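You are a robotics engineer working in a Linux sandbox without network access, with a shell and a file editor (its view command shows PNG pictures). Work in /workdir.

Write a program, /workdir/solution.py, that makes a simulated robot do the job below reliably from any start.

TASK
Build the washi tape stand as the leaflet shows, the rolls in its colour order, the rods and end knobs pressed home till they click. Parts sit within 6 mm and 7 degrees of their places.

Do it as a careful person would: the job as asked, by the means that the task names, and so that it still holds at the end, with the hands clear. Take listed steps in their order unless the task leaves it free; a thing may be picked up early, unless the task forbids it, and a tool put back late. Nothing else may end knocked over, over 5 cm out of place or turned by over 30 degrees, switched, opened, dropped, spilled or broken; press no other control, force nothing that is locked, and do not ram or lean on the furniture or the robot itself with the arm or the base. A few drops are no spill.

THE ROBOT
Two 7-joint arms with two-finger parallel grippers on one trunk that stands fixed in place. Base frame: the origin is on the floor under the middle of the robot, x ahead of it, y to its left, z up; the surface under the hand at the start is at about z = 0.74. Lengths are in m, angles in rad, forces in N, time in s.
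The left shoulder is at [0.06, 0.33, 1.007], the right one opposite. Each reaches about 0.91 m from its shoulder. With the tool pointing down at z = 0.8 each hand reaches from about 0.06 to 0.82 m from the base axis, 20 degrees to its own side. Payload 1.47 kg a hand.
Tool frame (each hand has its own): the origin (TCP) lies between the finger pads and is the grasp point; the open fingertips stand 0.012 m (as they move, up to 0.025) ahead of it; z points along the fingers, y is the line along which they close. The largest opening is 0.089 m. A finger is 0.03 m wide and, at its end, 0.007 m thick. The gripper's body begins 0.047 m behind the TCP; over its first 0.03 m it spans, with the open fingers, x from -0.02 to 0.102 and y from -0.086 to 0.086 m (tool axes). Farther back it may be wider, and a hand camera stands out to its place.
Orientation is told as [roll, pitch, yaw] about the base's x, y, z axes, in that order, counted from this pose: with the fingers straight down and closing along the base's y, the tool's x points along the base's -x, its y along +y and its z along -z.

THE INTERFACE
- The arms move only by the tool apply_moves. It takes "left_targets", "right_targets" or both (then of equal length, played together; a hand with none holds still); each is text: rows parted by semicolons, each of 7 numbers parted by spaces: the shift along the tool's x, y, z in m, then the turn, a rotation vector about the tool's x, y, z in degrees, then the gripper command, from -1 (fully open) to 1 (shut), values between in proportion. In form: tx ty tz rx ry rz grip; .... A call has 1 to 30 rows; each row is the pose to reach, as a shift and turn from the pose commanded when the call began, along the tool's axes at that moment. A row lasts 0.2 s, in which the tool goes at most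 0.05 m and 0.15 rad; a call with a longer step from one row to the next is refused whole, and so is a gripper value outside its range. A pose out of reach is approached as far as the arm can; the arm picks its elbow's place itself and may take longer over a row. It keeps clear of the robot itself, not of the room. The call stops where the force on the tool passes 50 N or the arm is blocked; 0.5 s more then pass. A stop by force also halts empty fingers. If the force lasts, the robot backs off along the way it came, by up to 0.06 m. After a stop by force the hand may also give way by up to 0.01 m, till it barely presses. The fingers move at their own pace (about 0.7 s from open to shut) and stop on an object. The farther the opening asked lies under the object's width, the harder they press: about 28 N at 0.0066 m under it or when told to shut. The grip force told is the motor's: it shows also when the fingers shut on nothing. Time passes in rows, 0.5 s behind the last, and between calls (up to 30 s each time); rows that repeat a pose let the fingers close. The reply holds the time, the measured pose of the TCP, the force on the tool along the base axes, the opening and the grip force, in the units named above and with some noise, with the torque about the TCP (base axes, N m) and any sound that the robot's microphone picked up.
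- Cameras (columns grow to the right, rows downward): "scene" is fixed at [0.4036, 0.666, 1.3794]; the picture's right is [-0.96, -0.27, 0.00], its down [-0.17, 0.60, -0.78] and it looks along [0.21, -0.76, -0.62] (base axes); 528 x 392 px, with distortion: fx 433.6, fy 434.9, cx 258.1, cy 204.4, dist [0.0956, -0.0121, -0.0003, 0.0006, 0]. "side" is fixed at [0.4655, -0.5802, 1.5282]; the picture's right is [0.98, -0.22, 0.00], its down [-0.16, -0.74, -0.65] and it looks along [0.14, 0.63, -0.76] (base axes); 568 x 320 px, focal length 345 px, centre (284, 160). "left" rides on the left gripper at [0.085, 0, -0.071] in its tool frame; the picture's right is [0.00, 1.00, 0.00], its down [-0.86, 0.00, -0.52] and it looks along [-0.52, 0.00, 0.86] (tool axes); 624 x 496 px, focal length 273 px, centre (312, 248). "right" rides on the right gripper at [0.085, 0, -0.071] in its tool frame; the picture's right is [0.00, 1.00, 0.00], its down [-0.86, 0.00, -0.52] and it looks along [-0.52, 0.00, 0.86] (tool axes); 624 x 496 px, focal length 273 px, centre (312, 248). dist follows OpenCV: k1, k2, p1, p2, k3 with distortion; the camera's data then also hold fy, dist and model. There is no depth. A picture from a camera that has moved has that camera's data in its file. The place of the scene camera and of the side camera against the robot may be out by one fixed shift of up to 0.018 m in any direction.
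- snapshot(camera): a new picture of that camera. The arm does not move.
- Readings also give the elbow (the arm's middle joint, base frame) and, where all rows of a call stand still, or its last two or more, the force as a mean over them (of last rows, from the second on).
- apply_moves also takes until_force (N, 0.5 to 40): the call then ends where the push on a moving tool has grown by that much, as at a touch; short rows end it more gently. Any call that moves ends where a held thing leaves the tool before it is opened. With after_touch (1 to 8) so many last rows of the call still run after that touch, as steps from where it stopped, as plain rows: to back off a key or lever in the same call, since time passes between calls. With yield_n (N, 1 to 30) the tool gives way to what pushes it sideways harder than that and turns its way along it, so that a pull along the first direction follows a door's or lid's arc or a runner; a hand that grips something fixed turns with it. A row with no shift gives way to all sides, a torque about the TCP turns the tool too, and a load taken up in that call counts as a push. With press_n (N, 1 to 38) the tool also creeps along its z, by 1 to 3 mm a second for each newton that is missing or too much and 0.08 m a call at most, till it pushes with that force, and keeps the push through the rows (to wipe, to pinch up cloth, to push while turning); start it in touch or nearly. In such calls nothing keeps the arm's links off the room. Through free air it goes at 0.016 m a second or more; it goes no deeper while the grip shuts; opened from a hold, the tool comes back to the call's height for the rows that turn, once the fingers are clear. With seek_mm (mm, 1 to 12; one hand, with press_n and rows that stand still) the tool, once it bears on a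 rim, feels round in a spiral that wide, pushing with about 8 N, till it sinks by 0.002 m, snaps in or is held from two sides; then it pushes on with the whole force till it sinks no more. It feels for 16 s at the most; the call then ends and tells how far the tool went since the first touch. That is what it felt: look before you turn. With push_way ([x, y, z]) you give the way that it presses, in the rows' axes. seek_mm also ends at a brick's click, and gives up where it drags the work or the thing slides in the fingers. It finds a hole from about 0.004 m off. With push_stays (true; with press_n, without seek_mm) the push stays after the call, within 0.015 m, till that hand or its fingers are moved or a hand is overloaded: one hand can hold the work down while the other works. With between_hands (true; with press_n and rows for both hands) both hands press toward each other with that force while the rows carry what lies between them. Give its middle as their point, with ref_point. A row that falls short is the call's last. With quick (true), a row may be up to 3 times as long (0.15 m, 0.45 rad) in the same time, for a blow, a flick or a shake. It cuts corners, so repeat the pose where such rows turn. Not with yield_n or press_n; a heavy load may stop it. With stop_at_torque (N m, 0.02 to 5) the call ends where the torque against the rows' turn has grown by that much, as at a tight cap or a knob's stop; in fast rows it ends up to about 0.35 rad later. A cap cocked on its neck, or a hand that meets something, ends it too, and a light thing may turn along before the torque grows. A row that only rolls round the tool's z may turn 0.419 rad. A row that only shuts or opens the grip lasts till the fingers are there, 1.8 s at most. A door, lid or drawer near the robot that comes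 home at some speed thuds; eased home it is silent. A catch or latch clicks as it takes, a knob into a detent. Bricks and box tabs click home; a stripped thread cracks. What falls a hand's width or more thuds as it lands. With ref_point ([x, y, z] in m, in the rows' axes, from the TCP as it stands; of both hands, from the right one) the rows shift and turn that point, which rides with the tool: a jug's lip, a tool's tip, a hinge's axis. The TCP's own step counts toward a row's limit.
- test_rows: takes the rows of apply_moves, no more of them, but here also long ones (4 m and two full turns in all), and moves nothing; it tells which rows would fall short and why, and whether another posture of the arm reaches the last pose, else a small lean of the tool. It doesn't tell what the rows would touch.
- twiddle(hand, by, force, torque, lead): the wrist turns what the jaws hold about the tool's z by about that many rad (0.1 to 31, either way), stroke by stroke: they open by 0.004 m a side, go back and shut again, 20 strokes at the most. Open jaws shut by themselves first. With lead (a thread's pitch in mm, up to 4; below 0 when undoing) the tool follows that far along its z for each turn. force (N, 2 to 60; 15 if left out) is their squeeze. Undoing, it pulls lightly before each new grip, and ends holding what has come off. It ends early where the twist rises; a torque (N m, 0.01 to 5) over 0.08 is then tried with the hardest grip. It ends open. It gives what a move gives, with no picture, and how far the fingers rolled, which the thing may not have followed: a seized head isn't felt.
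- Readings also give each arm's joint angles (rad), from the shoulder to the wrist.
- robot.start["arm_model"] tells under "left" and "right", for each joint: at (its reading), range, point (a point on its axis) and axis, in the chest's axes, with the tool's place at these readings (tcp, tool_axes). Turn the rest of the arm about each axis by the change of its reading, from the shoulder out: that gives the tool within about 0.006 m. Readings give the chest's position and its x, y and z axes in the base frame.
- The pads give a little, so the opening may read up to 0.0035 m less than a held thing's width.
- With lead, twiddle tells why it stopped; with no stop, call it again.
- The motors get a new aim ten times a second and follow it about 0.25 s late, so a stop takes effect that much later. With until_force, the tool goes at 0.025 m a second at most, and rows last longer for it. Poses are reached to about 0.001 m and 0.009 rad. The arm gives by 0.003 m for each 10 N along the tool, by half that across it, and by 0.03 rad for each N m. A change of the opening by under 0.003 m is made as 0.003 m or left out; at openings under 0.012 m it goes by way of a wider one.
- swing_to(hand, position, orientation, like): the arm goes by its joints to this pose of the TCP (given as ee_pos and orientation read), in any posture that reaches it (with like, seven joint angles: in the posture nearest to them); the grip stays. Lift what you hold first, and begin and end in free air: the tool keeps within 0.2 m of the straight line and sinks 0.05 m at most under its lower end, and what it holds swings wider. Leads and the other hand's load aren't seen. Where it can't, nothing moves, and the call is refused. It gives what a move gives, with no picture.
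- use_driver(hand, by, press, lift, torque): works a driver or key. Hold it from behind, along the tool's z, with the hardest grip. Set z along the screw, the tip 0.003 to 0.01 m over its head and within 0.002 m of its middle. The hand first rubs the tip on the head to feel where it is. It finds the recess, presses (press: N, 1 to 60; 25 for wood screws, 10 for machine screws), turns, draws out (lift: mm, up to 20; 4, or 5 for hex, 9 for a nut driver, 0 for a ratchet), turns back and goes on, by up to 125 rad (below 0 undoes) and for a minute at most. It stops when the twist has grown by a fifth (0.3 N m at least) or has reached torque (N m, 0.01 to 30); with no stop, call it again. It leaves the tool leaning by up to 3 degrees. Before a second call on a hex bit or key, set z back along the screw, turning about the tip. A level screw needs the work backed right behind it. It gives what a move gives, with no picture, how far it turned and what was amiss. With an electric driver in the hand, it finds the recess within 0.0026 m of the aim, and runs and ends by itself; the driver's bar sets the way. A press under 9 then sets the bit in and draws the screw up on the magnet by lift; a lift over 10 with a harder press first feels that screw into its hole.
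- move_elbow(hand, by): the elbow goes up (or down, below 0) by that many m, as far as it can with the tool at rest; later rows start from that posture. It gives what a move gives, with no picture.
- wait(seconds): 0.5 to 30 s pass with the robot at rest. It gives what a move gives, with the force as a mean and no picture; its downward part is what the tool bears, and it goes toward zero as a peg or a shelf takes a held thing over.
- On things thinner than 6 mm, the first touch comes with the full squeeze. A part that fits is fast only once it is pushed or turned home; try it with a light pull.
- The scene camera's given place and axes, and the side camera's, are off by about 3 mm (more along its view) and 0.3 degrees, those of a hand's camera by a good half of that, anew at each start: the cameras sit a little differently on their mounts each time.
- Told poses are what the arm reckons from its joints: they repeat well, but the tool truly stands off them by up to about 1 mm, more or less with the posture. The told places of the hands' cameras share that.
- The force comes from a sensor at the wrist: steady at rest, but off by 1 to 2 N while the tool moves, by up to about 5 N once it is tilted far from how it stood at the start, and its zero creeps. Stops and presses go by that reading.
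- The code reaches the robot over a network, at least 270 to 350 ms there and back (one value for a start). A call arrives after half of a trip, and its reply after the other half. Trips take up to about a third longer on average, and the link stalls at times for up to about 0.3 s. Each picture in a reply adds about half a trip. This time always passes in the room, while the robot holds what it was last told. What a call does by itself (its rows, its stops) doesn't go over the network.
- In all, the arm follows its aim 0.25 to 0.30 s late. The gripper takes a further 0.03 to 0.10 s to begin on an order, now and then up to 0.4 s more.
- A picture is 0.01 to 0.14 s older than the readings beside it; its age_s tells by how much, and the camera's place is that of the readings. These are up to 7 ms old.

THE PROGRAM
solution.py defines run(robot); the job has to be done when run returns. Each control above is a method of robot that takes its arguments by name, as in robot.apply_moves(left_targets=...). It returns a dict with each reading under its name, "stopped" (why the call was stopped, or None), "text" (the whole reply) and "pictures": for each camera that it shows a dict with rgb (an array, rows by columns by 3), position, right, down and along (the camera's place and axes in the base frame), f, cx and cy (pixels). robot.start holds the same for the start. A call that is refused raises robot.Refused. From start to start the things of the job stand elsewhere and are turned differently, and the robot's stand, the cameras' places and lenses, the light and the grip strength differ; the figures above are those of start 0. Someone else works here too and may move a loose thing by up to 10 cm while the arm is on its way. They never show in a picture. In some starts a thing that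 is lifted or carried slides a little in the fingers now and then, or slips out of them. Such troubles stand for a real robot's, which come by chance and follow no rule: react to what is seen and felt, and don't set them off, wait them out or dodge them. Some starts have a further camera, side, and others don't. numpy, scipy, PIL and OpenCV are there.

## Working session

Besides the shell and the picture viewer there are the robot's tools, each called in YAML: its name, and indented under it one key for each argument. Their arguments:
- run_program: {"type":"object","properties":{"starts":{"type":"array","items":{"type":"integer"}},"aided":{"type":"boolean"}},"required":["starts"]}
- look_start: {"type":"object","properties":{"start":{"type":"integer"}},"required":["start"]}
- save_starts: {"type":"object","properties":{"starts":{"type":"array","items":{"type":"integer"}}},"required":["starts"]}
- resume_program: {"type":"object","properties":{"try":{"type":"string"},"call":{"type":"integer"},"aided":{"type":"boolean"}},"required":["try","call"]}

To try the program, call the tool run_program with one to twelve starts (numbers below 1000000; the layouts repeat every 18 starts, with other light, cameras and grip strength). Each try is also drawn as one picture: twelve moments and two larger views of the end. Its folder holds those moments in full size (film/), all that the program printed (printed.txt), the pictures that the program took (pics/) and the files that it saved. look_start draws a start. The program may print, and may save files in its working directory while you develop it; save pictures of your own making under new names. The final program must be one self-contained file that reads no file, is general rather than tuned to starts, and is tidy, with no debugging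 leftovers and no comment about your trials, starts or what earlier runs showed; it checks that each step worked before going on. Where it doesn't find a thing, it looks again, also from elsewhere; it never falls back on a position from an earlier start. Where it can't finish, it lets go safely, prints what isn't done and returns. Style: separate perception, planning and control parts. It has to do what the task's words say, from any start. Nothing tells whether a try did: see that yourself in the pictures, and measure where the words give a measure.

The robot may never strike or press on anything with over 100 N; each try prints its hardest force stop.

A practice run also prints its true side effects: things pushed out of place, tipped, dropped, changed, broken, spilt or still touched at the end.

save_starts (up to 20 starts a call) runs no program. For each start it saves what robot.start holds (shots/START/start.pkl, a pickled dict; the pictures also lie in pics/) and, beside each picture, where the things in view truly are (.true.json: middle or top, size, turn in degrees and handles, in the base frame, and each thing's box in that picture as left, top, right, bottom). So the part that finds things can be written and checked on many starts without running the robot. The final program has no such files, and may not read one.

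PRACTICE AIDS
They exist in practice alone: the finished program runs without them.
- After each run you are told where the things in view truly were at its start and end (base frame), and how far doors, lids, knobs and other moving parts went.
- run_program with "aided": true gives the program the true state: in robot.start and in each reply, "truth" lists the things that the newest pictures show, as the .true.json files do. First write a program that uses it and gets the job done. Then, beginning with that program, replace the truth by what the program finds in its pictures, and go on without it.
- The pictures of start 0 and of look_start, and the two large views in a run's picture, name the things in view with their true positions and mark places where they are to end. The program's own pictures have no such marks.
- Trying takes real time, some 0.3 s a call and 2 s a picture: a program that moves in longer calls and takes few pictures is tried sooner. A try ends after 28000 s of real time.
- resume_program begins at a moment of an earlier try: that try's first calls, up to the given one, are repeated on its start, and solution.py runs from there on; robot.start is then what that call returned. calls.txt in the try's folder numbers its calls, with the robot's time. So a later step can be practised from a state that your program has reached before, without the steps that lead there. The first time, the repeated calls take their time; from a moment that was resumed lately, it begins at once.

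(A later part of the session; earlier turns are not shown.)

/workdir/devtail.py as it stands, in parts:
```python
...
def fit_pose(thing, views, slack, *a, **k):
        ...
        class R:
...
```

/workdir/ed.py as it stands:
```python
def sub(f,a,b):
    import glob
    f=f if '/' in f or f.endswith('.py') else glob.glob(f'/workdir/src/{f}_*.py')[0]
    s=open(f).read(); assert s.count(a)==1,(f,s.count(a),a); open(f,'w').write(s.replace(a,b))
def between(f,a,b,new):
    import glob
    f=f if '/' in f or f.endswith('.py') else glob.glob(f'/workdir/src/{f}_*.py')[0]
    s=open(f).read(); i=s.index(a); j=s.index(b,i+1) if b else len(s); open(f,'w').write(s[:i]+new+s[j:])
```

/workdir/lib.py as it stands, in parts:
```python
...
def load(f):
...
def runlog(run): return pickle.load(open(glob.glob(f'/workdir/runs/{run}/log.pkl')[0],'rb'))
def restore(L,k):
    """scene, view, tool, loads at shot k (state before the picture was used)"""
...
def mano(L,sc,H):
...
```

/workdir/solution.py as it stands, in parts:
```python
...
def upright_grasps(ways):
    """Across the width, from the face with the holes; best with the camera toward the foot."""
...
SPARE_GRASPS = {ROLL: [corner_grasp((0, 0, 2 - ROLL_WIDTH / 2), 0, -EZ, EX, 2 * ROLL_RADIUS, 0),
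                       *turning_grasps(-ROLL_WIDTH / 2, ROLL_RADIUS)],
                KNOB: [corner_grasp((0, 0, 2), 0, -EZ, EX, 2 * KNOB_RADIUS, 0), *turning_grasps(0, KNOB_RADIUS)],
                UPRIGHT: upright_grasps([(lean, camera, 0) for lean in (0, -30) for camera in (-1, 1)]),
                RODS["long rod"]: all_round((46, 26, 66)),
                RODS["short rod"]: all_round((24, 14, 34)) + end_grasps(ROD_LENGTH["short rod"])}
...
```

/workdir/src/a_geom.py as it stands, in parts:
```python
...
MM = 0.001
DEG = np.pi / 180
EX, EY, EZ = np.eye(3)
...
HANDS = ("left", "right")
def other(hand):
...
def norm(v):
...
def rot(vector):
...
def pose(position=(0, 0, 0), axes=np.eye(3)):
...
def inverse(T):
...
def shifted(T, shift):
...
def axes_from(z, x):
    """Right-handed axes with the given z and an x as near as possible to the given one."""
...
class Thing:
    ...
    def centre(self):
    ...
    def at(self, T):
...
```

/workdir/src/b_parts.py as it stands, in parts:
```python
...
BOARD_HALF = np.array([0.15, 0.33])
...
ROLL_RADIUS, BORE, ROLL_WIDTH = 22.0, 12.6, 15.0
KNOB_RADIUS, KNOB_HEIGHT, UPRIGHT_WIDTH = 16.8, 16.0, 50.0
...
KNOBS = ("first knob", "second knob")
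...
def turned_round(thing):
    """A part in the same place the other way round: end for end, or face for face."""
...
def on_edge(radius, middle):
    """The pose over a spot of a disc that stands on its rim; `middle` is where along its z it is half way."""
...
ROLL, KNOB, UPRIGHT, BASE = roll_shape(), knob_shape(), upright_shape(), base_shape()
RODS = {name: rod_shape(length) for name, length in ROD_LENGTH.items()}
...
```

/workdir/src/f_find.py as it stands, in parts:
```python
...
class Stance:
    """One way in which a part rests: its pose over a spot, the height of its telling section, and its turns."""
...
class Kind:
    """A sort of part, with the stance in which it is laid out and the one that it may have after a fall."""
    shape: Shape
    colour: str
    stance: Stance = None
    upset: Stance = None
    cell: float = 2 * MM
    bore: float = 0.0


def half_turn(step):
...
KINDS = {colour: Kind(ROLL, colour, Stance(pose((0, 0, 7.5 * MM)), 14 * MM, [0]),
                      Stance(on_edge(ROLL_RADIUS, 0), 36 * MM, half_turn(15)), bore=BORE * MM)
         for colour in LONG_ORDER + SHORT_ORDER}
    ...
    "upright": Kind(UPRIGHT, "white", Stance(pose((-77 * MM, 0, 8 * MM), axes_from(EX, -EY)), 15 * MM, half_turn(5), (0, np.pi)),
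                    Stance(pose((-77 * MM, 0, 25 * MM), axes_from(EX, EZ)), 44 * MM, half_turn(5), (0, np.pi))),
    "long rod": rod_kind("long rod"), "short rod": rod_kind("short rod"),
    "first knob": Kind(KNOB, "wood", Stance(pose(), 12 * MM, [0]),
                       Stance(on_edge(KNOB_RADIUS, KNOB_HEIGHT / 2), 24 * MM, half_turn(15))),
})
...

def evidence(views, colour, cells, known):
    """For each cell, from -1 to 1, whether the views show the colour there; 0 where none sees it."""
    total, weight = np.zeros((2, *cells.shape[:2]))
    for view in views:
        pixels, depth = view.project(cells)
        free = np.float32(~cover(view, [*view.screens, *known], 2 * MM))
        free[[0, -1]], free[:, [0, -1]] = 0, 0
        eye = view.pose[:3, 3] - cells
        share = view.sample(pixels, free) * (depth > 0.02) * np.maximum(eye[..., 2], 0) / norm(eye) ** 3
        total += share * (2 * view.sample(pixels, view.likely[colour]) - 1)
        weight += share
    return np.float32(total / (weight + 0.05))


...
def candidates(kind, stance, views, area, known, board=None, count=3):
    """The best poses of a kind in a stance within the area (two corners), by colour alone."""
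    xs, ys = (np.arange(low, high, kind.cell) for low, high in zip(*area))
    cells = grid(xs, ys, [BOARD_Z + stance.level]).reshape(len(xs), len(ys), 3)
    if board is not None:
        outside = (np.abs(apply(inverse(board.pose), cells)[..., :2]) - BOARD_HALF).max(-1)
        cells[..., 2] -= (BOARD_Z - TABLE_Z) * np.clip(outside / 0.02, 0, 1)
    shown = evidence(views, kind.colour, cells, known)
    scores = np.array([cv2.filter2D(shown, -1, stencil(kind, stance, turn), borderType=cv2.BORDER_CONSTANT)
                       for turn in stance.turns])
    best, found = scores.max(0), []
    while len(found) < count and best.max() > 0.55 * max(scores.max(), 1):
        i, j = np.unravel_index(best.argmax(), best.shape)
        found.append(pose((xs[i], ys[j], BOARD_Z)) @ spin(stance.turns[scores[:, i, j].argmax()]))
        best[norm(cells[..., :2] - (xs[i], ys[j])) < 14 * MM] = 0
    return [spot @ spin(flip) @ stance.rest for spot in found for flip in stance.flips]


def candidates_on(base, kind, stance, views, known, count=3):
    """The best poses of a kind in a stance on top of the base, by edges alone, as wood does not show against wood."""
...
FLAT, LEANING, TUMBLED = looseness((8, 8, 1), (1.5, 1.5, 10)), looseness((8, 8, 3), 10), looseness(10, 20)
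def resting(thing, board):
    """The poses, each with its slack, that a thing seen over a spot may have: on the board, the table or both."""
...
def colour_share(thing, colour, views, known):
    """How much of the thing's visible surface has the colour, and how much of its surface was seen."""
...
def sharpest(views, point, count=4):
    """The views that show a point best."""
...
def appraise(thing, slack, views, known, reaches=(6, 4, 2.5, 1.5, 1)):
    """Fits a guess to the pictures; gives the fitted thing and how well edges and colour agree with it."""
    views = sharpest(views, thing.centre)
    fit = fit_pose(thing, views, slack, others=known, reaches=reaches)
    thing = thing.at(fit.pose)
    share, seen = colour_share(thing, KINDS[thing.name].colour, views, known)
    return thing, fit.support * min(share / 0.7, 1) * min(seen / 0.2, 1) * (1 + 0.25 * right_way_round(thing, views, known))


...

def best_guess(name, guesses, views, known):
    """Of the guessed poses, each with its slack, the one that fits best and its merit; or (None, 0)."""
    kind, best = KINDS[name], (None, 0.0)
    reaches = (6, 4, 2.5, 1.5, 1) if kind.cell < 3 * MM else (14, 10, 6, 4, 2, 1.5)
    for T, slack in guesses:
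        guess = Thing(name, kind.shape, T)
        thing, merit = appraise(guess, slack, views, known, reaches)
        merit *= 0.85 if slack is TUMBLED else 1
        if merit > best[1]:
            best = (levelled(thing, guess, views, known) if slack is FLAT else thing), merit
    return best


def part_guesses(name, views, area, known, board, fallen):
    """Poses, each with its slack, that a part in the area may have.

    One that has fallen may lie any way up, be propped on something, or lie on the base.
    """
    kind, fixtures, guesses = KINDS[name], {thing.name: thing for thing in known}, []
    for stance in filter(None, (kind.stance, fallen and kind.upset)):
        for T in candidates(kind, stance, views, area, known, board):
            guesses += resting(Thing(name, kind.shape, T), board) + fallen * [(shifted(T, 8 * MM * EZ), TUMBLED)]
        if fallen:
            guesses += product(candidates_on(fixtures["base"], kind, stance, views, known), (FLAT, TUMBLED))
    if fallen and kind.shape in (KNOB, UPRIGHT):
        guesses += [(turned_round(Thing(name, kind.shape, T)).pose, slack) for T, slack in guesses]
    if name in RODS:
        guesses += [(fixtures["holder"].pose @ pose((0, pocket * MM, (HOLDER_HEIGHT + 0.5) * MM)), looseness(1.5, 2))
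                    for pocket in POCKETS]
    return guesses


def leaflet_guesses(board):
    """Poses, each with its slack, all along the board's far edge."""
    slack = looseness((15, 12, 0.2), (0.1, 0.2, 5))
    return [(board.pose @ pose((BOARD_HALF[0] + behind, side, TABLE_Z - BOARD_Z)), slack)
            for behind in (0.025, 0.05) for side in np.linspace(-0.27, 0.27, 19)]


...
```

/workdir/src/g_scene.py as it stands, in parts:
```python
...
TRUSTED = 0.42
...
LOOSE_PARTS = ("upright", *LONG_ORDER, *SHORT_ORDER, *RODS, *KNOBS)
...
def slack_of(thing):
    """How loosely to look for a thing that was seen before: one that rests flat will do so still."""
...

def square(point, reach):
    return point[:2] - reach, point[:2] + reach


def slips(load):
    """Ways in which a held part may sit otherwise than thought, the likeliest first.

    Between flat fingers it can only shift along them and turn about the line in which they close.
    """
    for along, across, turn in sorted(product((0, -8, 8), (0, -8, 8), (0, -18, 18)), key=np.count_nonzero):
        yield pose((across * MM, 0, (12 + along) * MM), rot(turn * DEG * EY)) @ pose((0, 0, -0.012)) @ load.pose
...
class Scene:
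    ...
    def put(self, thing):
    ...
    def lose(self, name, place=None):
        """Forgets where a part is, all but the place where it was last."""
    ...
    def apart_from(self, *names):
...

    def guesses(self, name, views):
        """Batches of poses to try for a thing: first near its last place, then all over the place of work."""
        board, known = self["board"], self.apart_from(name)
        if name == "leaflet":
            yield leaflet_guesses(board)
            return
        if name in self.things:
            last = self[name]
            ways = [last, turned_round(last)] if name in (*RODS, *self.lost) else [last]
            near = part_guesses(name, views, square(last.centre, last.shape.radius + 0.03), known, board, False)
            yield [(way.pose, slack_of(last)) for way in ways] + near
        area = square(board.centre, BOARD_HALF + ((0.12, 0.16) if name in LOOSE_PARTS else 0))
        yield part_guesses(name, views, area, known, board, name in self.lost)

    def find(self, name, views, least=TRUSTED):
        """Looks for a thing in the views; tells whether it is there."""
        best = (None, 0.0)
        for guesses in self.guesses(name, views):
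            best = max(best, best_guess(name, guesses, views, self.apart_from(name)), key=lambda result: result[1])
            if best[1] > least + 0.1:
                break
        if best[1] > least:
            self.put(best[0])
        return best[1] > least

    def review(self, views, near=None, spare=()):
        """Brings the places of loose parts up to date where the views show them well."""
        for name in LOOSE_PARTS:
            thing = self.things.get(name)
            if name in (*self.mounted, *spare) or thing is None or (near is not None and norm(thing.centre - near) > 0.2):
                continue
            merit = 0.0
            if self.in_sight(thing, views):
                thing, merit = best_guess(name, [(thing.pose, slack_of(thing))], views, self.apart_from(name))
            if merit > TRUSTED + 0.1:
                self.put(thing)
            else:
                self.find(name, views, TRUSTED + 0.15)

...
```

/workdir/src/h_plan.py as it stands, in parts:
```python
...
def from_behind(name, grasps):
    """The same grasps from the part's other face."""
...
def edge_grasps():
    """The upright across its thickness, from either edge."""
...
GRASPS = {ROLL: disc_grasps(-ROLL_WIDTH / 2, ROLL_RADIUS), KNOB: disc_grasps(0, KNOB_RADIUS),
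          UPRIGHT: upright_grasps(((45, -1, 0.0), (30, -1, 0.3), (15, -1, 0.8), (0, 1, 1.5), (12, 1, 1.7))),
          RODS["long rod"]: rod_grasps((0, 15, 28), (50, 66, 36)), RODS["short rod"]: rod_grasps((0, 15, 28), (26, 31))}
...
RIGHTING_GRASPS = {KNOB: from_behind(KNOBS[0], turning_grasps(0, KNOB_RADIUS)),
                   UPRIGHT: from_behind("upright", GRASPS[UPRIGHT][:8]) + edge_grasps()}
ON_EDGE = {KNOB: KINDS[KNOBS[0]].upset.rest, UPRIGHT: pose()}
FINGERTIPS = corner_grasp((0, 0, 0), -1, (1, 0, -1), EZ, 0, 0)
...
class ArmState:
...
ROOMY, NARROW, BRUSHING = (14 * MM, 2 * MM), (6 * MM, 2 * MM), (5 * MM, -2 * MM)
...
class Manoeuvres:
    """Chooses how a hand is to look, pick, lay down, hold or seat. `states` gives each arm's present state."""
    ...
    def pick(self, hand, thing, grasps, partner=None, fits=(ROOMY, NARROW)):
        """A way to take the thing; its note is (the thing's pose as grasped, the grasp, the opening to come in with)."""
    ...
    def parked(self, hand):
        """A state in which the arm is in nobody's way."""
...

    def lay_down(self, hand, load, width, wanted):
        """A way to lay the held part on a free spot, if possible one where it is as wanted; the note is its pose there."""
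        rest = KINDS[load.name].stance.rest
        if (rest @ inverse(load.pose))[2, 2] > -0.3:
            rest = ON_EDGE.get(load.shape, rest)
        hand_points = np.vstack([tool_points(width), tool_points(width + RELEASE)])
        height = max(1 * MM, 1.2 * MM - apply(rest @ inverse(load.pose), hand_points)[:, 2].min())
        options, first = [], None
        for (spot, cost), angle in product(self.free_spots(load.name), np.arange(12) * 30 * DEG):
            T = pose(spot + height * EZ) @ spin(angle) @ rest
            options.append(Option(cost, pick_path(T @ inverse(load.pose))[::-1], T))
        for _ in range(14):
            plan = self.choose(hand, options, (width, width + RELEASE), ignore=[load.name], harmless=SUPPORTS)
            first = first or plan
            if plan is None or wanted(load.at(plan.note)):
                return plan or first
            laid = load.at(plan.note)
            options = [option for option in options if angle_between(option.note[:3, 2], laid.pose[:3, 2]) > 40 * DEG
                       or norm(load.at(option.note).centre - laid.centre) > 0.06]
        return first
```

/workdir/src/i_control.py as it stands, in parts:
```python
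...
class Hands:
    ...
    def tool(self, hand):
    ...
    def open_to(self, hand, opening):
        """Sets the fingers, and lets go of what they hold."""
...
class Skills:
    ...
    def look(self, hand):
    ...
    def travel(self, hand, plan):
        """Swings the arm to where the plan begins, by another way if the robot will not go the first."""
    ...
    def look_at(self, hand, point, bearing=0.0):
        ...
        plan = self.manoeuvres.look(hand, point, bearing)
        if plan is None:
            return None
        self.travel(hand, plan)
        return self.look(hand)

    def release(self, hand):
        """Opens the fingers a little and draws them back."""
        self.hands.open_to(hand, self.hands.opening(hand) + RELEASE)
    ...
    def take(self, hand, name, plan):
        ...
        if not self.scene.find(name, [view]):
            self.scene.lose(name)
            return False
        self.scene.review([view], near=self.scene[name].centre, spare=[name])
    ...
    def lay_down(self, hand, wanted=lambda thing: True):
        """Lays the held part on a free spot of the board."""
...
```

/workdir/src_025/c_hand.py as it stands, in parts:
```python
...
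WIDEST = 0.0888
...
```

View /workdir/v/a.png

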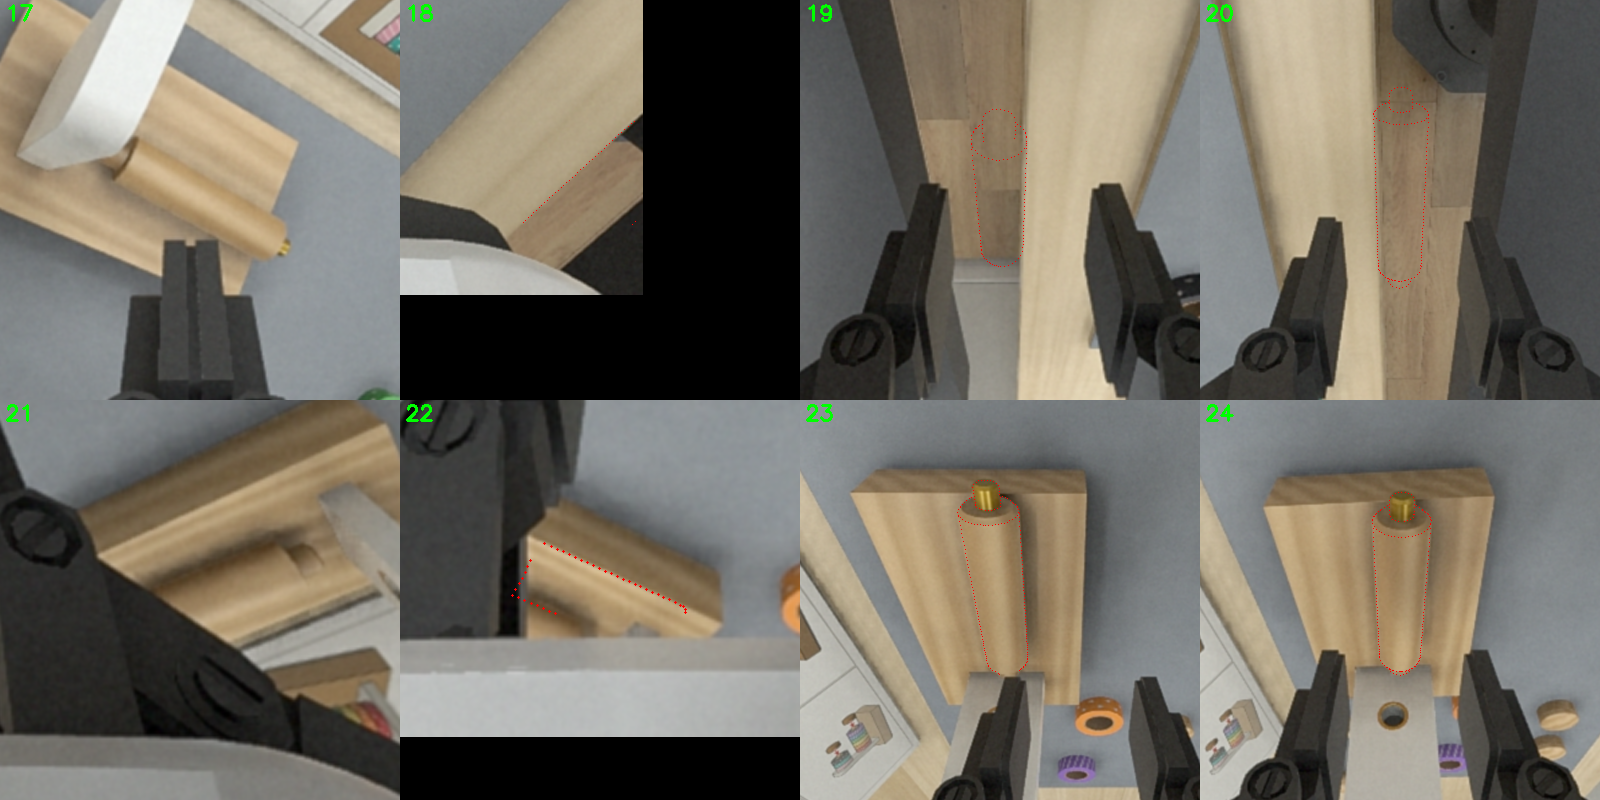

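```bash
cd /workdir; export OMP_NUM_THREADS=1; cp -r src src_026; cat > e1.py <<'E'
from ed import *
# stances
sub('f','''    """A sort of part, with the stance in which it is laid out and the one that it may have after a fall."""''','''    """A sort of part, with the stance in which it is laid out and those that it may have after a fall."""''')
sub('f','    upset: Stance = None\n','    upsets: tuple = ()\n')
sub('f','Stance(on_edge(ROLL_RADIUS, 0), 36 * MM, half_turn(15)), bore','[Stance(on_edge(ROLL_RADIUS, 0), 36 * MM, half_turn(15))], bore')
sub('f','''                    Stance(pose((-77 * MM, 0, 25 * MM), axes_from(EX, EZ)), 44 * MM, half_turn(5), (0, np.pi))),''',
'''                    [Stance(pose((-77 * MM, 0, 25 * MM), axes_from(EX, EZ)), 44 * MM, half_turn(5), (0, np.pi)),
                     Stance(pose(), 153 * MM, half_turn(10))]),''')
sub('f','Stance(on_edge(KNOB_RADIUS, KNOB_HEIGHT / 2), 24 * MM, half_turn(15))),','[Stance(on_edge(KNOB_RADIUS, KNOB_HEIGHT / 2), 24 * MM, half_turn(15))]),')
sub('f','    upsets: tuple = ()\n','    upsets: list = ()\n')
sub('h','KINDS[KNOBS[0]].upset.rest','KINDS[KNOBS[0]].upsets[0].rest')
sub('f','''    share, seen = colour_share(thing, KINDS[thing.name].colour, views, known)
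''','''    shaded = thing.shape is UPRIGHT and abs(thing.pose[2, 1]) < 0.7
    share, seen = colour_share(thing, "paper" if shaded else KINDS[thing.name].colour, views, known)
''')
between('f','    kind, fixtures, guesses = KINDS[name]','    if fallen and kind.shape in (KNOB, UPRIGHT):','''    kind, fixtures, guesses = KINDS[name], {thing.name: thing for thing in known}, []
    for stance in (kind.stance, *fallen * kind.upsets):
        for T in candidates(kind, stance, views, area, known, board):
            guesses += resting(Thing(name, kind.shape, T), board) + fallen * [(shifted(T, 8 * MM * EZ), TUMBLED)]
        if fallen and np.less(*overlap(area, square(fixtures["base"].centre, 0.05))).all():
            guesses += product(candidates_on(fixtures["base"], kind, stance, views, known), (FLAT, TUMBLED))
''')
sub('g','''def square(point, reach):
    return point[:2] - reach, point[:2] + reach


''','')
sub('f','''def evidence(views''','''def square(point, reach):
    """An area is told by its two corners."""
    return point[:2] - reach, point[:2] + reach


def overlap(a, b):
    return np.maximum(a[0], b[0]), np.minimum(a[1], b[1])


def evidence(views''')
sub('f','within the area (two corners), by','within the area, by')
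sub('f','''    xs, ys = (np.arange(low, high, kind.cell) for low, high in zip(*area))
''','''    xs, ys = (np.arange(low, max(high, low + 0.02), kind.cell) for low, high in zip(*area))
''')
between('g','    def guesses(self, name, views):','    def find(self','''    def guesses(self, name, views):
        """Batches of poses to try for a thing: near its last place, as far off as it may have been moved, or anywhere."""
        board, known, fallen = self["board"], self.apart_from(name), name in self.lost
        table = square(board.centre, BOARD_HALF + ((0.085, 0.14) if name in LOOSE_PARTS else 0))
        if name == "leaflet":
            yield leaflet_guesses(board)
        elif name in self.things:
            last = self[name]
            ways = [last, turned_round(last)] if fallen or name in RODS else [last]
            for reach in (0.03, 0.12):
                area = overlap(table, square(last.centre, last.shape.radius + reach))
                yield [(way.pose, slack_of(last)) for way in ways] + part_guesses(name, views, area, known, board, fallen)
        else:
            yield part_guesses(name, views, table, known, board, fallen)

''')
sub('i','''        self.travel(hand, plan)
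        return self.look(hand)
''','''        self.travel(hand, plan)
        if self.hands.loads[hand] is None and self.hands.grips[hand] > -1:
            self.hands.open_to(hand, WIDEST)
        return self.look(hand)
''')
sub('i','''            self.scene.lose(name)
            return False''','''            self.scene.lose(name, self.scene.lost.get(name))
            return False''')
sub('h','''UPRIGHT: from_behind("upright", GRASPS[UPRIGHT][:8]) + edge_grasps()}''','''UPRIGHT: from_behind("upright", GRASPS[UPRIGHT]) + edge_grasps()}''')
between('h','    def lay_down(self, hand, load, width, wanted):','        hand_points =','''    def lay_down(self, hand, load, width, wanted):
        """A way to lay the held part down: as it is laid out if the hand is then above it, else on edge or on its back."""
        flat = load.at(KINDS[load.name].stance.rest)
        above = (flat.pose @ inverse(load.pose))[2, 2] < -0.3
        rests = [flat.pose] if above else [ON_EDGE.get(load.shape, flat.pose), turned_round(flat).pose]
        return next(filter(None, (self.lay(hand, load, width, rest, wanted) for rest in rests)), None)

    def lay(self, hand, load, width, rest, wanted):
        """A way to let the held part rest on a free spot, if possible one where it is as wanted; the note is its pose there."""
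''')
E
python3 e1.py; cat > t31.py <<'E'
from lib import *
def test(run,name,shots,known=None,least=TRUSTED):
    L=runlog(run); sc=restore(L,shots[0])[0]; views=[restore(L,k)[1] for k in shots]
    if known is False: sc.things.pop(name,None)
    t=time.time(); M=[]
    for g in sc.guesses(name,views):
        r=best_guess(name,g,views,sc.apart_from(name)); M.append((len(g),round(r[1],2),r[0] and r[0].centre.round(3),r[0] and r[0].pose[2,:3].round(2)))
    key={'first knob':'end knob','second knob':'end knob'}.get(name,name if name in ('upright',*RODS) else 'washi roll')
    tr=[x for x in (L['shots'][shots[-1]]['truth'] or []) if x['name']==key]
    if M[-1][2] is not None: tr=sorted(tr,key=lambda x:norm(np.array(x['centre'])-M[-1][2]))[:1]
    print(run,name,shots,'%.1fs'%(time.time()-t),M,'TRUE',[(x['centre'],x.get('tilt')) for x in tr][:2])
if __name__=='__main__':
  for k in ([9,10],[11],[12],[13],[14],[16]): test('026_start41','upright',k)
  test('026_start41','upright',[17,18],False)
  for k in ([17,18],[21,22]): test('026_start51','long rod',k)
  test('026_start48','purple',[22,23])
E
python3 t31.py; grep -v "^   [0-9]" runs/026_start41/log.txt | cut -c1-130 | sed -n '/DROP up/,$p' | head -50
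```

```text
026_start41 upright [9, 10] 13.5s [(120, np.float64(0.7), array([0.442, 0.025, 0.757]), array([0., 1., 0.]))] TRUE [([0.439, 0.026, 0.764], 162)]
026_start41 upright [11] 12.2s [(118, np.float64(0.7), array([0.439, 0.025, 0.766]), array([-0.15,  0.99,  0.01])), (118, np.float64(0.72), array([0.441, 0.026, 0.757]), array([0., 1., 0.]))] TRUE [([0.439, 0.026, 0.764], 162)]
026_start41 upright [12] 12.1s [(118, np.float64(0.99), array([ 0.472, -0.029,  0.757]), array([ 0.,  1., -0.])), (118, np.float64(0.99), array([ 0.472, -0.029,  0.757]), array([ 0.,  1., -0.]))] TRUE [([0.47, -0.028, 0.757], 180)]
026_start41 upright [13] 13.6s [(114, np.float64(0.99), array([ 0.471, -0.029,  0.757]), array([0., 1., 0.])), (114, np.float64(0.99), array([ 0.471, -0.029,  0.757]), array([0., 1., 0.]))] TRUE [([0.47, -0.028, 0.757], 180)]
026_start41 upright [14] 13.9s [(114, np.float64(0.99), array([ 0.471, -0.029,  0.757]), array([ 0.,  1., -0.])), (114, np.float64(0.99), array([ 0.471, -0.029,  0.757]), array([ 0.,  1., -0.]))] TRUE [([0.47, -0.028, 0.757], 180)]
026_start41 upright [16] 0.7s [(2, np.float64(0.69), array([ 0.472, -0.173,  0.827]), array([0., 0., 1.])), (62, np.float64(0.69), array([ 0.472, -0.173,  0.827]), array([0., 0., 1.]))] TRUE [([0.471, -0.17, 0.825], 90)]
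026_start41 upright [17, 18] 13.9s [(120, np.float64(0.87), array([ 0.471, -0.171,  0.826]), array([-0.,  0.,  1.]))] TRUE [([0.471, -0.17, 0.825], 90)]
026_start51 long rod [17, 18] 1.6s [(26, np.float64(0.91), array([0.225, 0.1  , 0.752]), array([ 1., -0.,  0.]))] TRUE [([0.492, 0.118, 0.792], 90)]
026_start51 long rod [21, 22] 1.4s [(26, np.float64(0.58), array([0.453, 0.157, 0.792]), array([ 1., -0., -0.]))] TRUE [([0.492, 0.118, 0.792], 90)]
026_start48 purple [22, 23] 1.6s [(25, np.float64(0.48), array([ 0.553, -0.04 ,  0.768]), array([-0.93,  0.37,  0.07]))] TRUE [([0.563, -0.042, 0.762], 90)]
@@ DROP upright [482.0 55.0 864.2] base [599.6 50.2 764.5]
!!  Dropped('the upright slipped out of the fingers')
regroup upright
== MOUNT upright after call 38
make_room
fetch upright
search upright
   shot 9 right
   shot 10 right
  -> find upright True [0.70] [442.3 24.6 757.0]
  -> find short rod True [0.89] [350.5 64.7 752.0] moved[-21.7 -19.9 -5.3]
relay upright
take right upright
   shot 11 right
  -> find upright True [0.52] [441.3 25.3 757.0] moved[-1.0 0.7 -0.0]
  -> find short rod True [0.45 0.60] [350.4 64.4 752.0] moved[-0.2 -0.4 0.0]
!!  Setback('the fingers met something on their way down')
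regroup upright
== MOUNT upright after call 51
make_room
fetch upright
relay upright
take right upright
   shot 12 right
  -> find upright True [0.58] [471.5 -28.8 757.0] moved[30.3 -54.1 -0.0]
  -> find short rod True [1.01] [344.2 31.6 752.0] moved[-6.1 -32.8 -0.0]
  -> take right upright False cost 1.5 open 64 cpu1.1
take right upright
   shot 13 right
  -> find upright True [0.99] [471.3 -29.1 757.0] moved[-0.2 -0.3 -0.0]
  -> take right upright False cost 3.6 open 64 cpu0.7
relay upright
take right upright
   shot 14 right
  -> find upright True [0.99] [471.3 -29.1 757.0] moved[0.0 -0.0 -0.0]
  -> take right upright True cost 2.1 open 64 cpu0.7
lay_down right
   shot 15 right
  -> load upright tries 1 best 0.97 d[-0.1 -0.1 1.5] t[0.2 0.1 -0.1]
release right
take right upright
  -> route right 3 pieces cpu1.5
   shot 16 right
  -> find upright False [0.02 0.01] 
  -> take right upright False cost 2.8 open 64 cpu2.9
search upright
   shot 17 right
   shot 18 right
sweep
   shot 19 left
```

```bash
cd /workdir; export OMP_NUM_THREADS=1; cat > t32.py <<'E'
from lib import *
def top(run,name,shots,reaches=None,n=6):
    L=runlog(run); sc=restore(L,shots[0])[0]; views=[restore(L,k)[1] for k in shots]
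    g=next(sc.guesses(name,views)); R=[]
    for T,s in g:
        th,m=appraise(Thing(name,KINDS[name].shape,T),s,views,sc.apart_from(name),*([reaches] if reaches else []))
        vs=sharpest(views,th.centre); f=fit_pose(th,vs,s*0.01,others=sc.apart_from(name),reaches=(1,))
        R.append((round(m,2),'T' if s is TUMBLED else 'F',th.centre.round(3),th.pose[2,:3].round(2),round(f.support,2),f.count,np.round(colour_share(th,KINDS[name].colour,vs,sc.apart_from(name)),2)))
    R.sort(key=lambda r:-r[0]); print(run,shots,reaches)
    for r in R[:n]: print('  ',*r)
top('026_start41','upright',[11],n=4); top('026_start41','upright',[11],(14,10,7,4,2.5,1.5,1),n=4)
top('026_start41','upright',[9,10],n=4); top('026_start41','upright',[9,10],(10,7,4,2.5,1.5,1),n=4)
top('026_start51','long rod',[17,18],n=12)
top('026_start48','purple',[22,23],n=5)
E
python3 t32.py;  python3 dv.py 026_start41 upright 9 10 11 r=0.12 s=500 >/dev/null
```

```text
026_start41 [11] None
   0.83 T [0.439 0.025 0.766] [-0.15  0.99  0.01] 0.83 589 [0.92 0.5 ]
   0.79 T [0.44  0.024 0.766] [ 0.15  0.99 -0.01] 0.79 599 [0.92 0.5 ]
   0.76 T [0.437 0.029 0.766] [0.14 0.99 0.01] 0.77 600 [0.92 0.5 ]
   0.7 T [0.431 0.032 0.765] [ 0.12  0.99 -0.01] 0.71 513 [0.92 0.5 ]
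026_start41 [11] (14, 10, 7, 4, 2.5, 1.5, 1)
   0.83 T [0.439 0.025 0.766] [-0.15  0.99  0.01] 0.83 588 [0.92 0.5 ]
   0.83 T [0.439 0.025 0.766] [-0.15  0.99  0.01] 0.83 588 [0.92 0.5 ]
   0.82 T [0.439 0.025 0.766] [-0.15  0.99  0.01] 0.83 590 [0.92 0.5 ]
   0.79 T [0.44  0.024 0.766] [ 0.15  0.99 -0.01] 0.79 600 [0.92 0.5 ]
026_start41 [9, 10] None
   0.76 T [0.441 0.024 0.759] [ 0.1   0.99 -0.  ] 0.76 635 [0.99 0.92]
   0.74 T [0.438 0.028 0.759] [-0.1  1.   0. ] 0.74 625 [0.99 0.92]
   0.73 T [0.439 0.026 0.759] [ 0.1  1.  -0. ] 0.73 635 [0.99 0.92]
   0.72 T [0.441 0.025 0.759] [-0.1  1.   0. ] 0.72 622 [0.99 0.92]
026_start41 [9, 10] (10, 7, 4, 2.5, 1.5, 1)
   0.76 T [0.442 0.024 0.759] [ 0.1   0.99 -0.  ] 0.76 635 [0.99 0.92]
   0.76 T [0.441 0.024 0.759] [ 0.1  1.  -0. ] 0.76 636 [0.99 0.92]
   0.72 T [0.441 0.025 0.759] [-0.1  1.   0. ] 0.72 621 [0.99 0.92]
   0.72 T [0.441 0.025 0.759] [-0.1  1.   0. ] 0.72 621 [0.99 0.92]
026_start51 [17, 18] None
   0.91 F [0.225 0.1   0.752] [ 1. -0.  0.] 0.91 43 [0.81 0.23]
   0.87 F [0.225 0.083 0.752] [ 1. -0.  0.] 0.87 46 [0.85 0.22]
   0.85 F [0.225 0.104 0.752] [ 1.  0. -0.] 0.85 45 [0.77 0.23]
   0.85 F [0.225 0.084 0.752] [ 1.  0. -0.] 0.85 46 [0.85 0.22]
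   0.68 T [0.492 0.118 0.792] [ 1.   -0.04  0.  ] 0.86 257 [0.98 1.1 ]
   0.64 F [0.492 0.118 0.792] [ 1. -0.  0.] 0.83 257 [0.98 1.1 ]
   0.56 F [0.492 0.116 0.792] [ 1.    0.   -0.01] 0.74 259 [0.98 1.1 ]
   0.56 T [0.492 0.117 0.793] [ 1.   -0.09 -0.01] 0.76 261 [0.99 1.18]
   0.32 T [0.5   0.119 0.794] [ 1.   -0.01 -0.02] 0.43 266 [0.96 1.2 ]
   0.31 F [0.5   0.119 0.792] [ 1. -0. -0.] 0.41 261 [0.96 1.2 ]
   0.31 T [0.474 0.113 0.797] [ 1.   -0.02 -0.07] 0.42 247 [0.9  0.83]
   0.31 T [0.476 0.118 0.792] [ 1.   -0.01  0.1 ] 0.41 235 [0.92 0.83]
026_start48 [22, 23] None
   0.48 F [ 0.553 -0.04   0.768] [-0.93  0.37  0.07] 0.62 217 [0.56 0.79]
   0.27 T [ 0.537 -0.043  0.778] [-1.    0.02  0.05] 0.45 189 [0.41 0.69]
   0.18 F [ 0.539 -0.042  0.771] [-1.  0.  0.] 0.38 177 [0.35 0.67]
   0.0 F [ 0.297 -0.134  0.756] [0. 0. 1.] 0.0 0 [0. 0.]
   0.0 T [ 0.297 -0.134  0.764] [0. 0. 1.] 0.22 378 [0. 1.]
```

View /workdir/v/a.png

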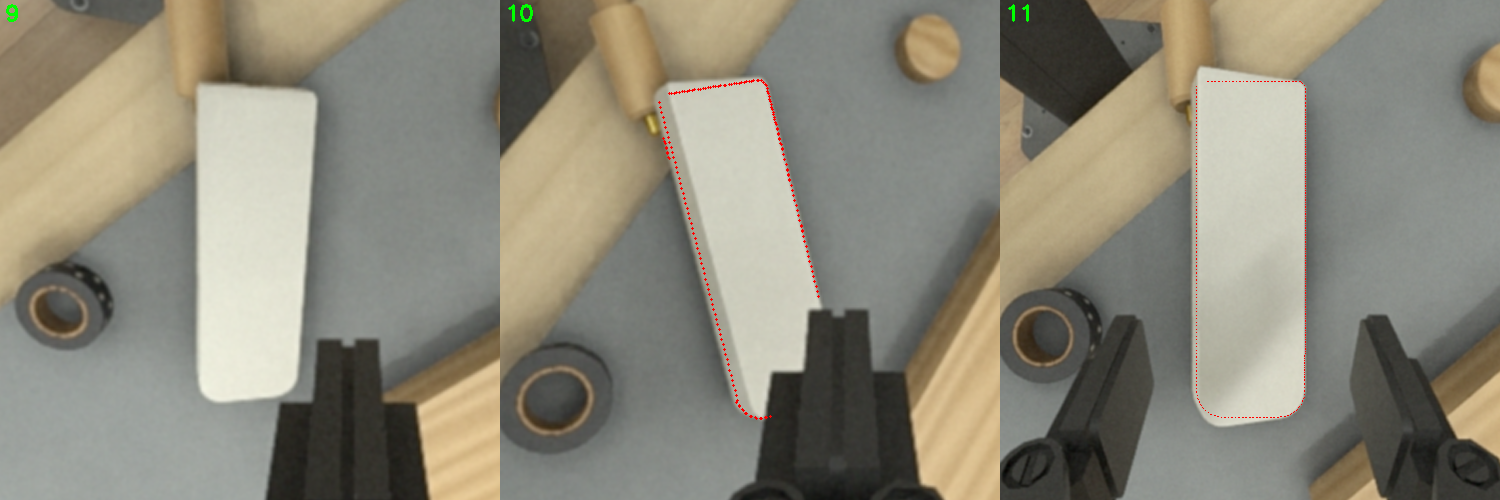

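```bash
cd /workdir; export OMP_NUM_THREADS=1; cat > e2.py <<'E'
from ed import *
sub('f','''def leaflet_guesses(board):''','''def tilted_guesses(thing):
    """The thing's pose tipped a little every way."""
    middle = pose(thing.shape.centre)
    return [(thing.pose @ middle @ pose(axes=rot(turn)) @ inverse(middle), TUMBLED) for turn in np.kron([[-15], [15]], np.eye(3)) * DEG]


def leaflet_guesses(board):''')
sub('g','''        table = square(board.centre, BOARD_HALF + ((0.085, 0.14) if name in LOOSE_PARTS else 0))
''','''        table = square(board.centre + 0.02 * EX, BOARD_HALF + (0.07, 0.14)) if name in LOOSE_PARTS else square(board.centre, BOARD_HALF)
''')
between('g','    def find(self','    def review(self','''    def find(self, name, views, least=TRUSTED):
        """Looks for a thing in the views; tells whether it is there."""
        best, known = (None, 0.0), self.apart_from(name)
        for guesses in self.guesses(name, views):
            best = best_guess(name, guesses, views, known, best)
            if best[1] > least + 0.1:
                break
        if name in self.lost and best[1] > 0:
            best = best_guess(name, tilted_guesses(best[0]), views, known, best)
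        if best[1] > least:
            self.put(best[0])
        return best[1] > least

''')
sub('f','''def best_guess(name, guesses, views, known):
    """Of the guessed poses, each with its slack, the one that fits best and its merit; or (None, 0)."""
    kind, best = KINDS[name], (None, 0.0)
''','''def best_guess(name, guesses, views, known, best=(None, 0.0)):
    """The thing in that of the guessed poses, each with its slack, which fits best, and its merit; or the best so far."""
    kind = KINDS[name]
''')
E
python3 e2.py; cat > t31.py <<'E'
from lib import *
def test(run,name,shots,known=None,least=TRUSTED):
    L=runlog(run); sc=restore(L,shots[0])[0]; views=[restore(L,k)[1] for k in shots]
    if known is False: sc.things.pop(name,None)
    t=time.time(); ok=sc.find(name,views); r=sc.things.get(name)
    key={'first knob':'end knob','second knob':'end knob'}.get(name,name if name in ('upright',*RODS) else 'washi roll')
    tr=[x for x in (L['shots'][shots[-1]]['truth'] or []) if x['name']==key]
    if r is not None: tr=sorted(tr,key=lambda x:norm(np.array(x['centre'])-r.centre))[:1]
    print(run,name,shots,'%.1fs'%(time.time()-t),ok,r and (r.centre.round(3),r.pose[2,:3].round(2)),'TRUE',[(x['centre'],x.get('tilt')) for x in tr][:2])
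if __name__=='__main__':
  for k in ([9,10],[11],[12]): test('026_start41','upright',k)
  for k in ([17,18],[21,22]): test('026_start51','long rod',k)
  test('026_start48','purple',[22,23])
E
python3 t31.py; cat > t33.py <<'E'
from lib import *
L=runlog('026_start45'); sc,view,H,shot=restore(L,11); M=mano(L,sc,H); th=sc['upright']
for hand in HANDS:
    p=M.pick(hand,th,RIGHTING_GRASPS[UPRIGHT],M.parked(other(hand))); print(hand,p and (p.cost,p.note[1].tool.round(3)))
    if p:
        st={h:M.parked(h) for h in HANDS}; st[hand]=ArmState(p.posture,0.05); M2=Manoeuvres(M.planner,st.get)
        t=time.time(); q=M2.lay_down(hand,th.at(inverse(p.note[1].tool)),0.05,lambda l:M2.pick('right',l,GRASPS[UPRIGHT],M.parked('left'),[ROOMY]) is not None); print(q and q.note.round(3),time.time()-t)
E
python3 t33.py
```

```text
026_start41 upright [9, 10] 15.7s True (array([0.441, 0.025, 0.763]), array([-0.3 ,  0.95,  0.01])) TRUE [([0.439, 0.026, 0.764], 162)]
026_start41 upright [11] 6.7s True (array([0.44 , 0.025, 0.764]), array([-0.31,  0.95,  0.01])) TRUE [([0.439, 0.026, 0.764], 162)]
026_start41 upright [12] 6.4s True (array([ 0.472, -0.029,  0.757]), array([ 0.,  1., -0.])) TRUE [([0.47, -0.028, 0.757], 180)]
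026_start51 long rod [17, 18] 2.2s True (array([0.492, 0.118, 0.792]), array([ 1., -0.,  0.])) TRUE [([0.492, 0.118, 0.792], 90)]
026_start51 long rod [21, 22] 1.2s True (array([0.453, 0.157, 0.792]), array([ 1., -0., -0.])) TRUE [([0.492, 0.118, 0.792], 90)]
026_start48 purple [22, 23] 2.0s True (array([ 0.562, -0.041,  0.761]), array([-0.93,  0.38,  0.  ])) TRUE [([0.563, -0.042, 0.762], 90)]
left None
right None
```

```bash
cd /workdir; export OMP_NUM_THREADS=1; python3 t30.py 026_start45 11 upright | sed 's/np.float64//g' | head -24
```

```text
left [0.    0.021 0.07 ] [ 0.48 -0.64 -0.6 ] [('purple', (2.3))] [inf]
left [0.    0.021 0.09 ] [ 0.48 -0.64 -0.6 ] [('purple', (-2.5))] [inf]
left [0.    0.021 0.11 ] [ 0.48 -0.64 -0.6 ] [] [inf]
left [0.    0.021 0.13 ] [ 0.48 -0.64 -0.6 ] [] [inf]
left [0.    0.021 0.063] [ 0.37 -0.5  -0.79] [('purple', (2.4))] [inf]
left [0.    0.021 0.083] [ 0.37 -0.5  -0.79] [('purple', (-2.4))] [inf]
left [0.    0.021 0.103] [ 0.37 -0.5  -0.79] [] [inf]
left [0.    0.021 0.123] [ 0.37 -0.5  -0.79] [] [inf]
left [0.    0.02  0.056] [ 0.23 -0.32 -0.92] [('purple', (2.5))] [inf]
left [0.    0.02  0.076] [ 0.23 -0.32 -0.92] [('purple', (-2.2))] [inf]
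left [0.    0.02  0.096] [ 0.23 -0.32 -0.92] [('purple', (1.9))] [inf]
left [0.    0.02  0.116] [ 0.23 -0.32 -0.92] [] [inf]
left [0.    0.017 0.065] [ 0.08 -0.12 -0.99] [('purple', (-1.4))] [1.7014]
left [0.    0.017 0.085] [ 0.08 -0.12 -0.99] [('purple', (-0.2))] [2.1827]
left [0.    0.017 0.105] [ 0.08 -0.12 -0.99] [('purple', (-1.6))] [inf]
left [0.    0.017 0.125] [ 0.08 -0.12 -0.99] [] [inf]
left [0.    0.019 0.055] [ 0.2  -0.28 -0.94] [('purple', (2.6))] [inf]
left [0.    0.019 0.075] [ 0.2  -0.28 -0.94] [('purple', (-2.2))] [inf]
left [0.    0.019 0.095] [ 0.2  -0.28 -0.94] [('purple', (1.1))] [inf]
left [0.    0.019 0.115] [ 0.2  -0.28 -0.94] [] [inf]
left [-0.038  0.     0.092] [-0.14 -0.98  0.11] [('purple', (-7.4)), ('board', (-4.5))] [inf]
left [-0.038  0.     0.117] [-0.14 -0.98  0.11] [('purple', (-1.5)), ('board', (-4.5))] [inf]
left [0.038 0.    0.092] [ 0.99 -0.13  0.09] [('short rod', (-9.3)), ('board', (-4.5))] [inf]
left [0.038 0.    0.117] [ 0.99 -0.13  0.09] [('short rod', (-6.3)), ('board', (-4.5))] [inf]
```

```bash
cd /workdir; export OMP_NUM_THREADS=1; cat > e3.py <<'E'
from ed import *
sub('h','''UPRIGHT: from_behind("upright", GRASPS[UPRIGHT]) + edge_grasps()}''','''UPRIGHT: from_behind("upright", GRASPS[UPRIGHT] + SPARE_GRASPS[UPRIGHT]) + edge_grasps()}''')
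sub('h','upright_grasps([(lean, camera, 0) for lean in (0, -30) for camera in (-1, 1)])','upright_grasps([(lean, camera, 2) for lean in (0, -30) for camera in (-1, 1)])')
E
python3 e3.py; python3 t33.py; python3 build.py cap=2600; python3 -m pyflakes solution.py | head
```

```text
left (np.float64(5.484103871570924), array([[-0.   ,  1.   , -0.   ,  0.   ],
       [-0.5  , -0.   , -0.866,  0.021],
       [-0.866,  0.   ,  0.5  ,  0.127],
       [ 0.   ,  0.   ,  0.   ,  1.   ]]))
[[ 0.866  0.    -0.5    0.538]
 [-0.5   -0.    -0.866 -0.033]
 [-0.     1.     0.     0.758]
 [ 0.     0.     0.     1.   ]] 2.1283018589019775
right (np.float64(6.741443505232764), array([[ 0.   , -1.   , -0.   ,  0.   ],
       [ 0.5  ,  0.   , -0.866,  0.021],
       [ 0.866,  0.   ,  0.5  ,  0.127],
       [ 0.   ,  0.   ,  0.   ,  1.   ]]))
[[-0.866 -0.    -0.5    0.538]
 [-0.5   -0.     0.866 -0.166]
 [-0.     1.     0.     0.758]
 [ 0.     0.     0.     1.   ]] 2.638453245162964
python3.13: No module named pyflakes
```

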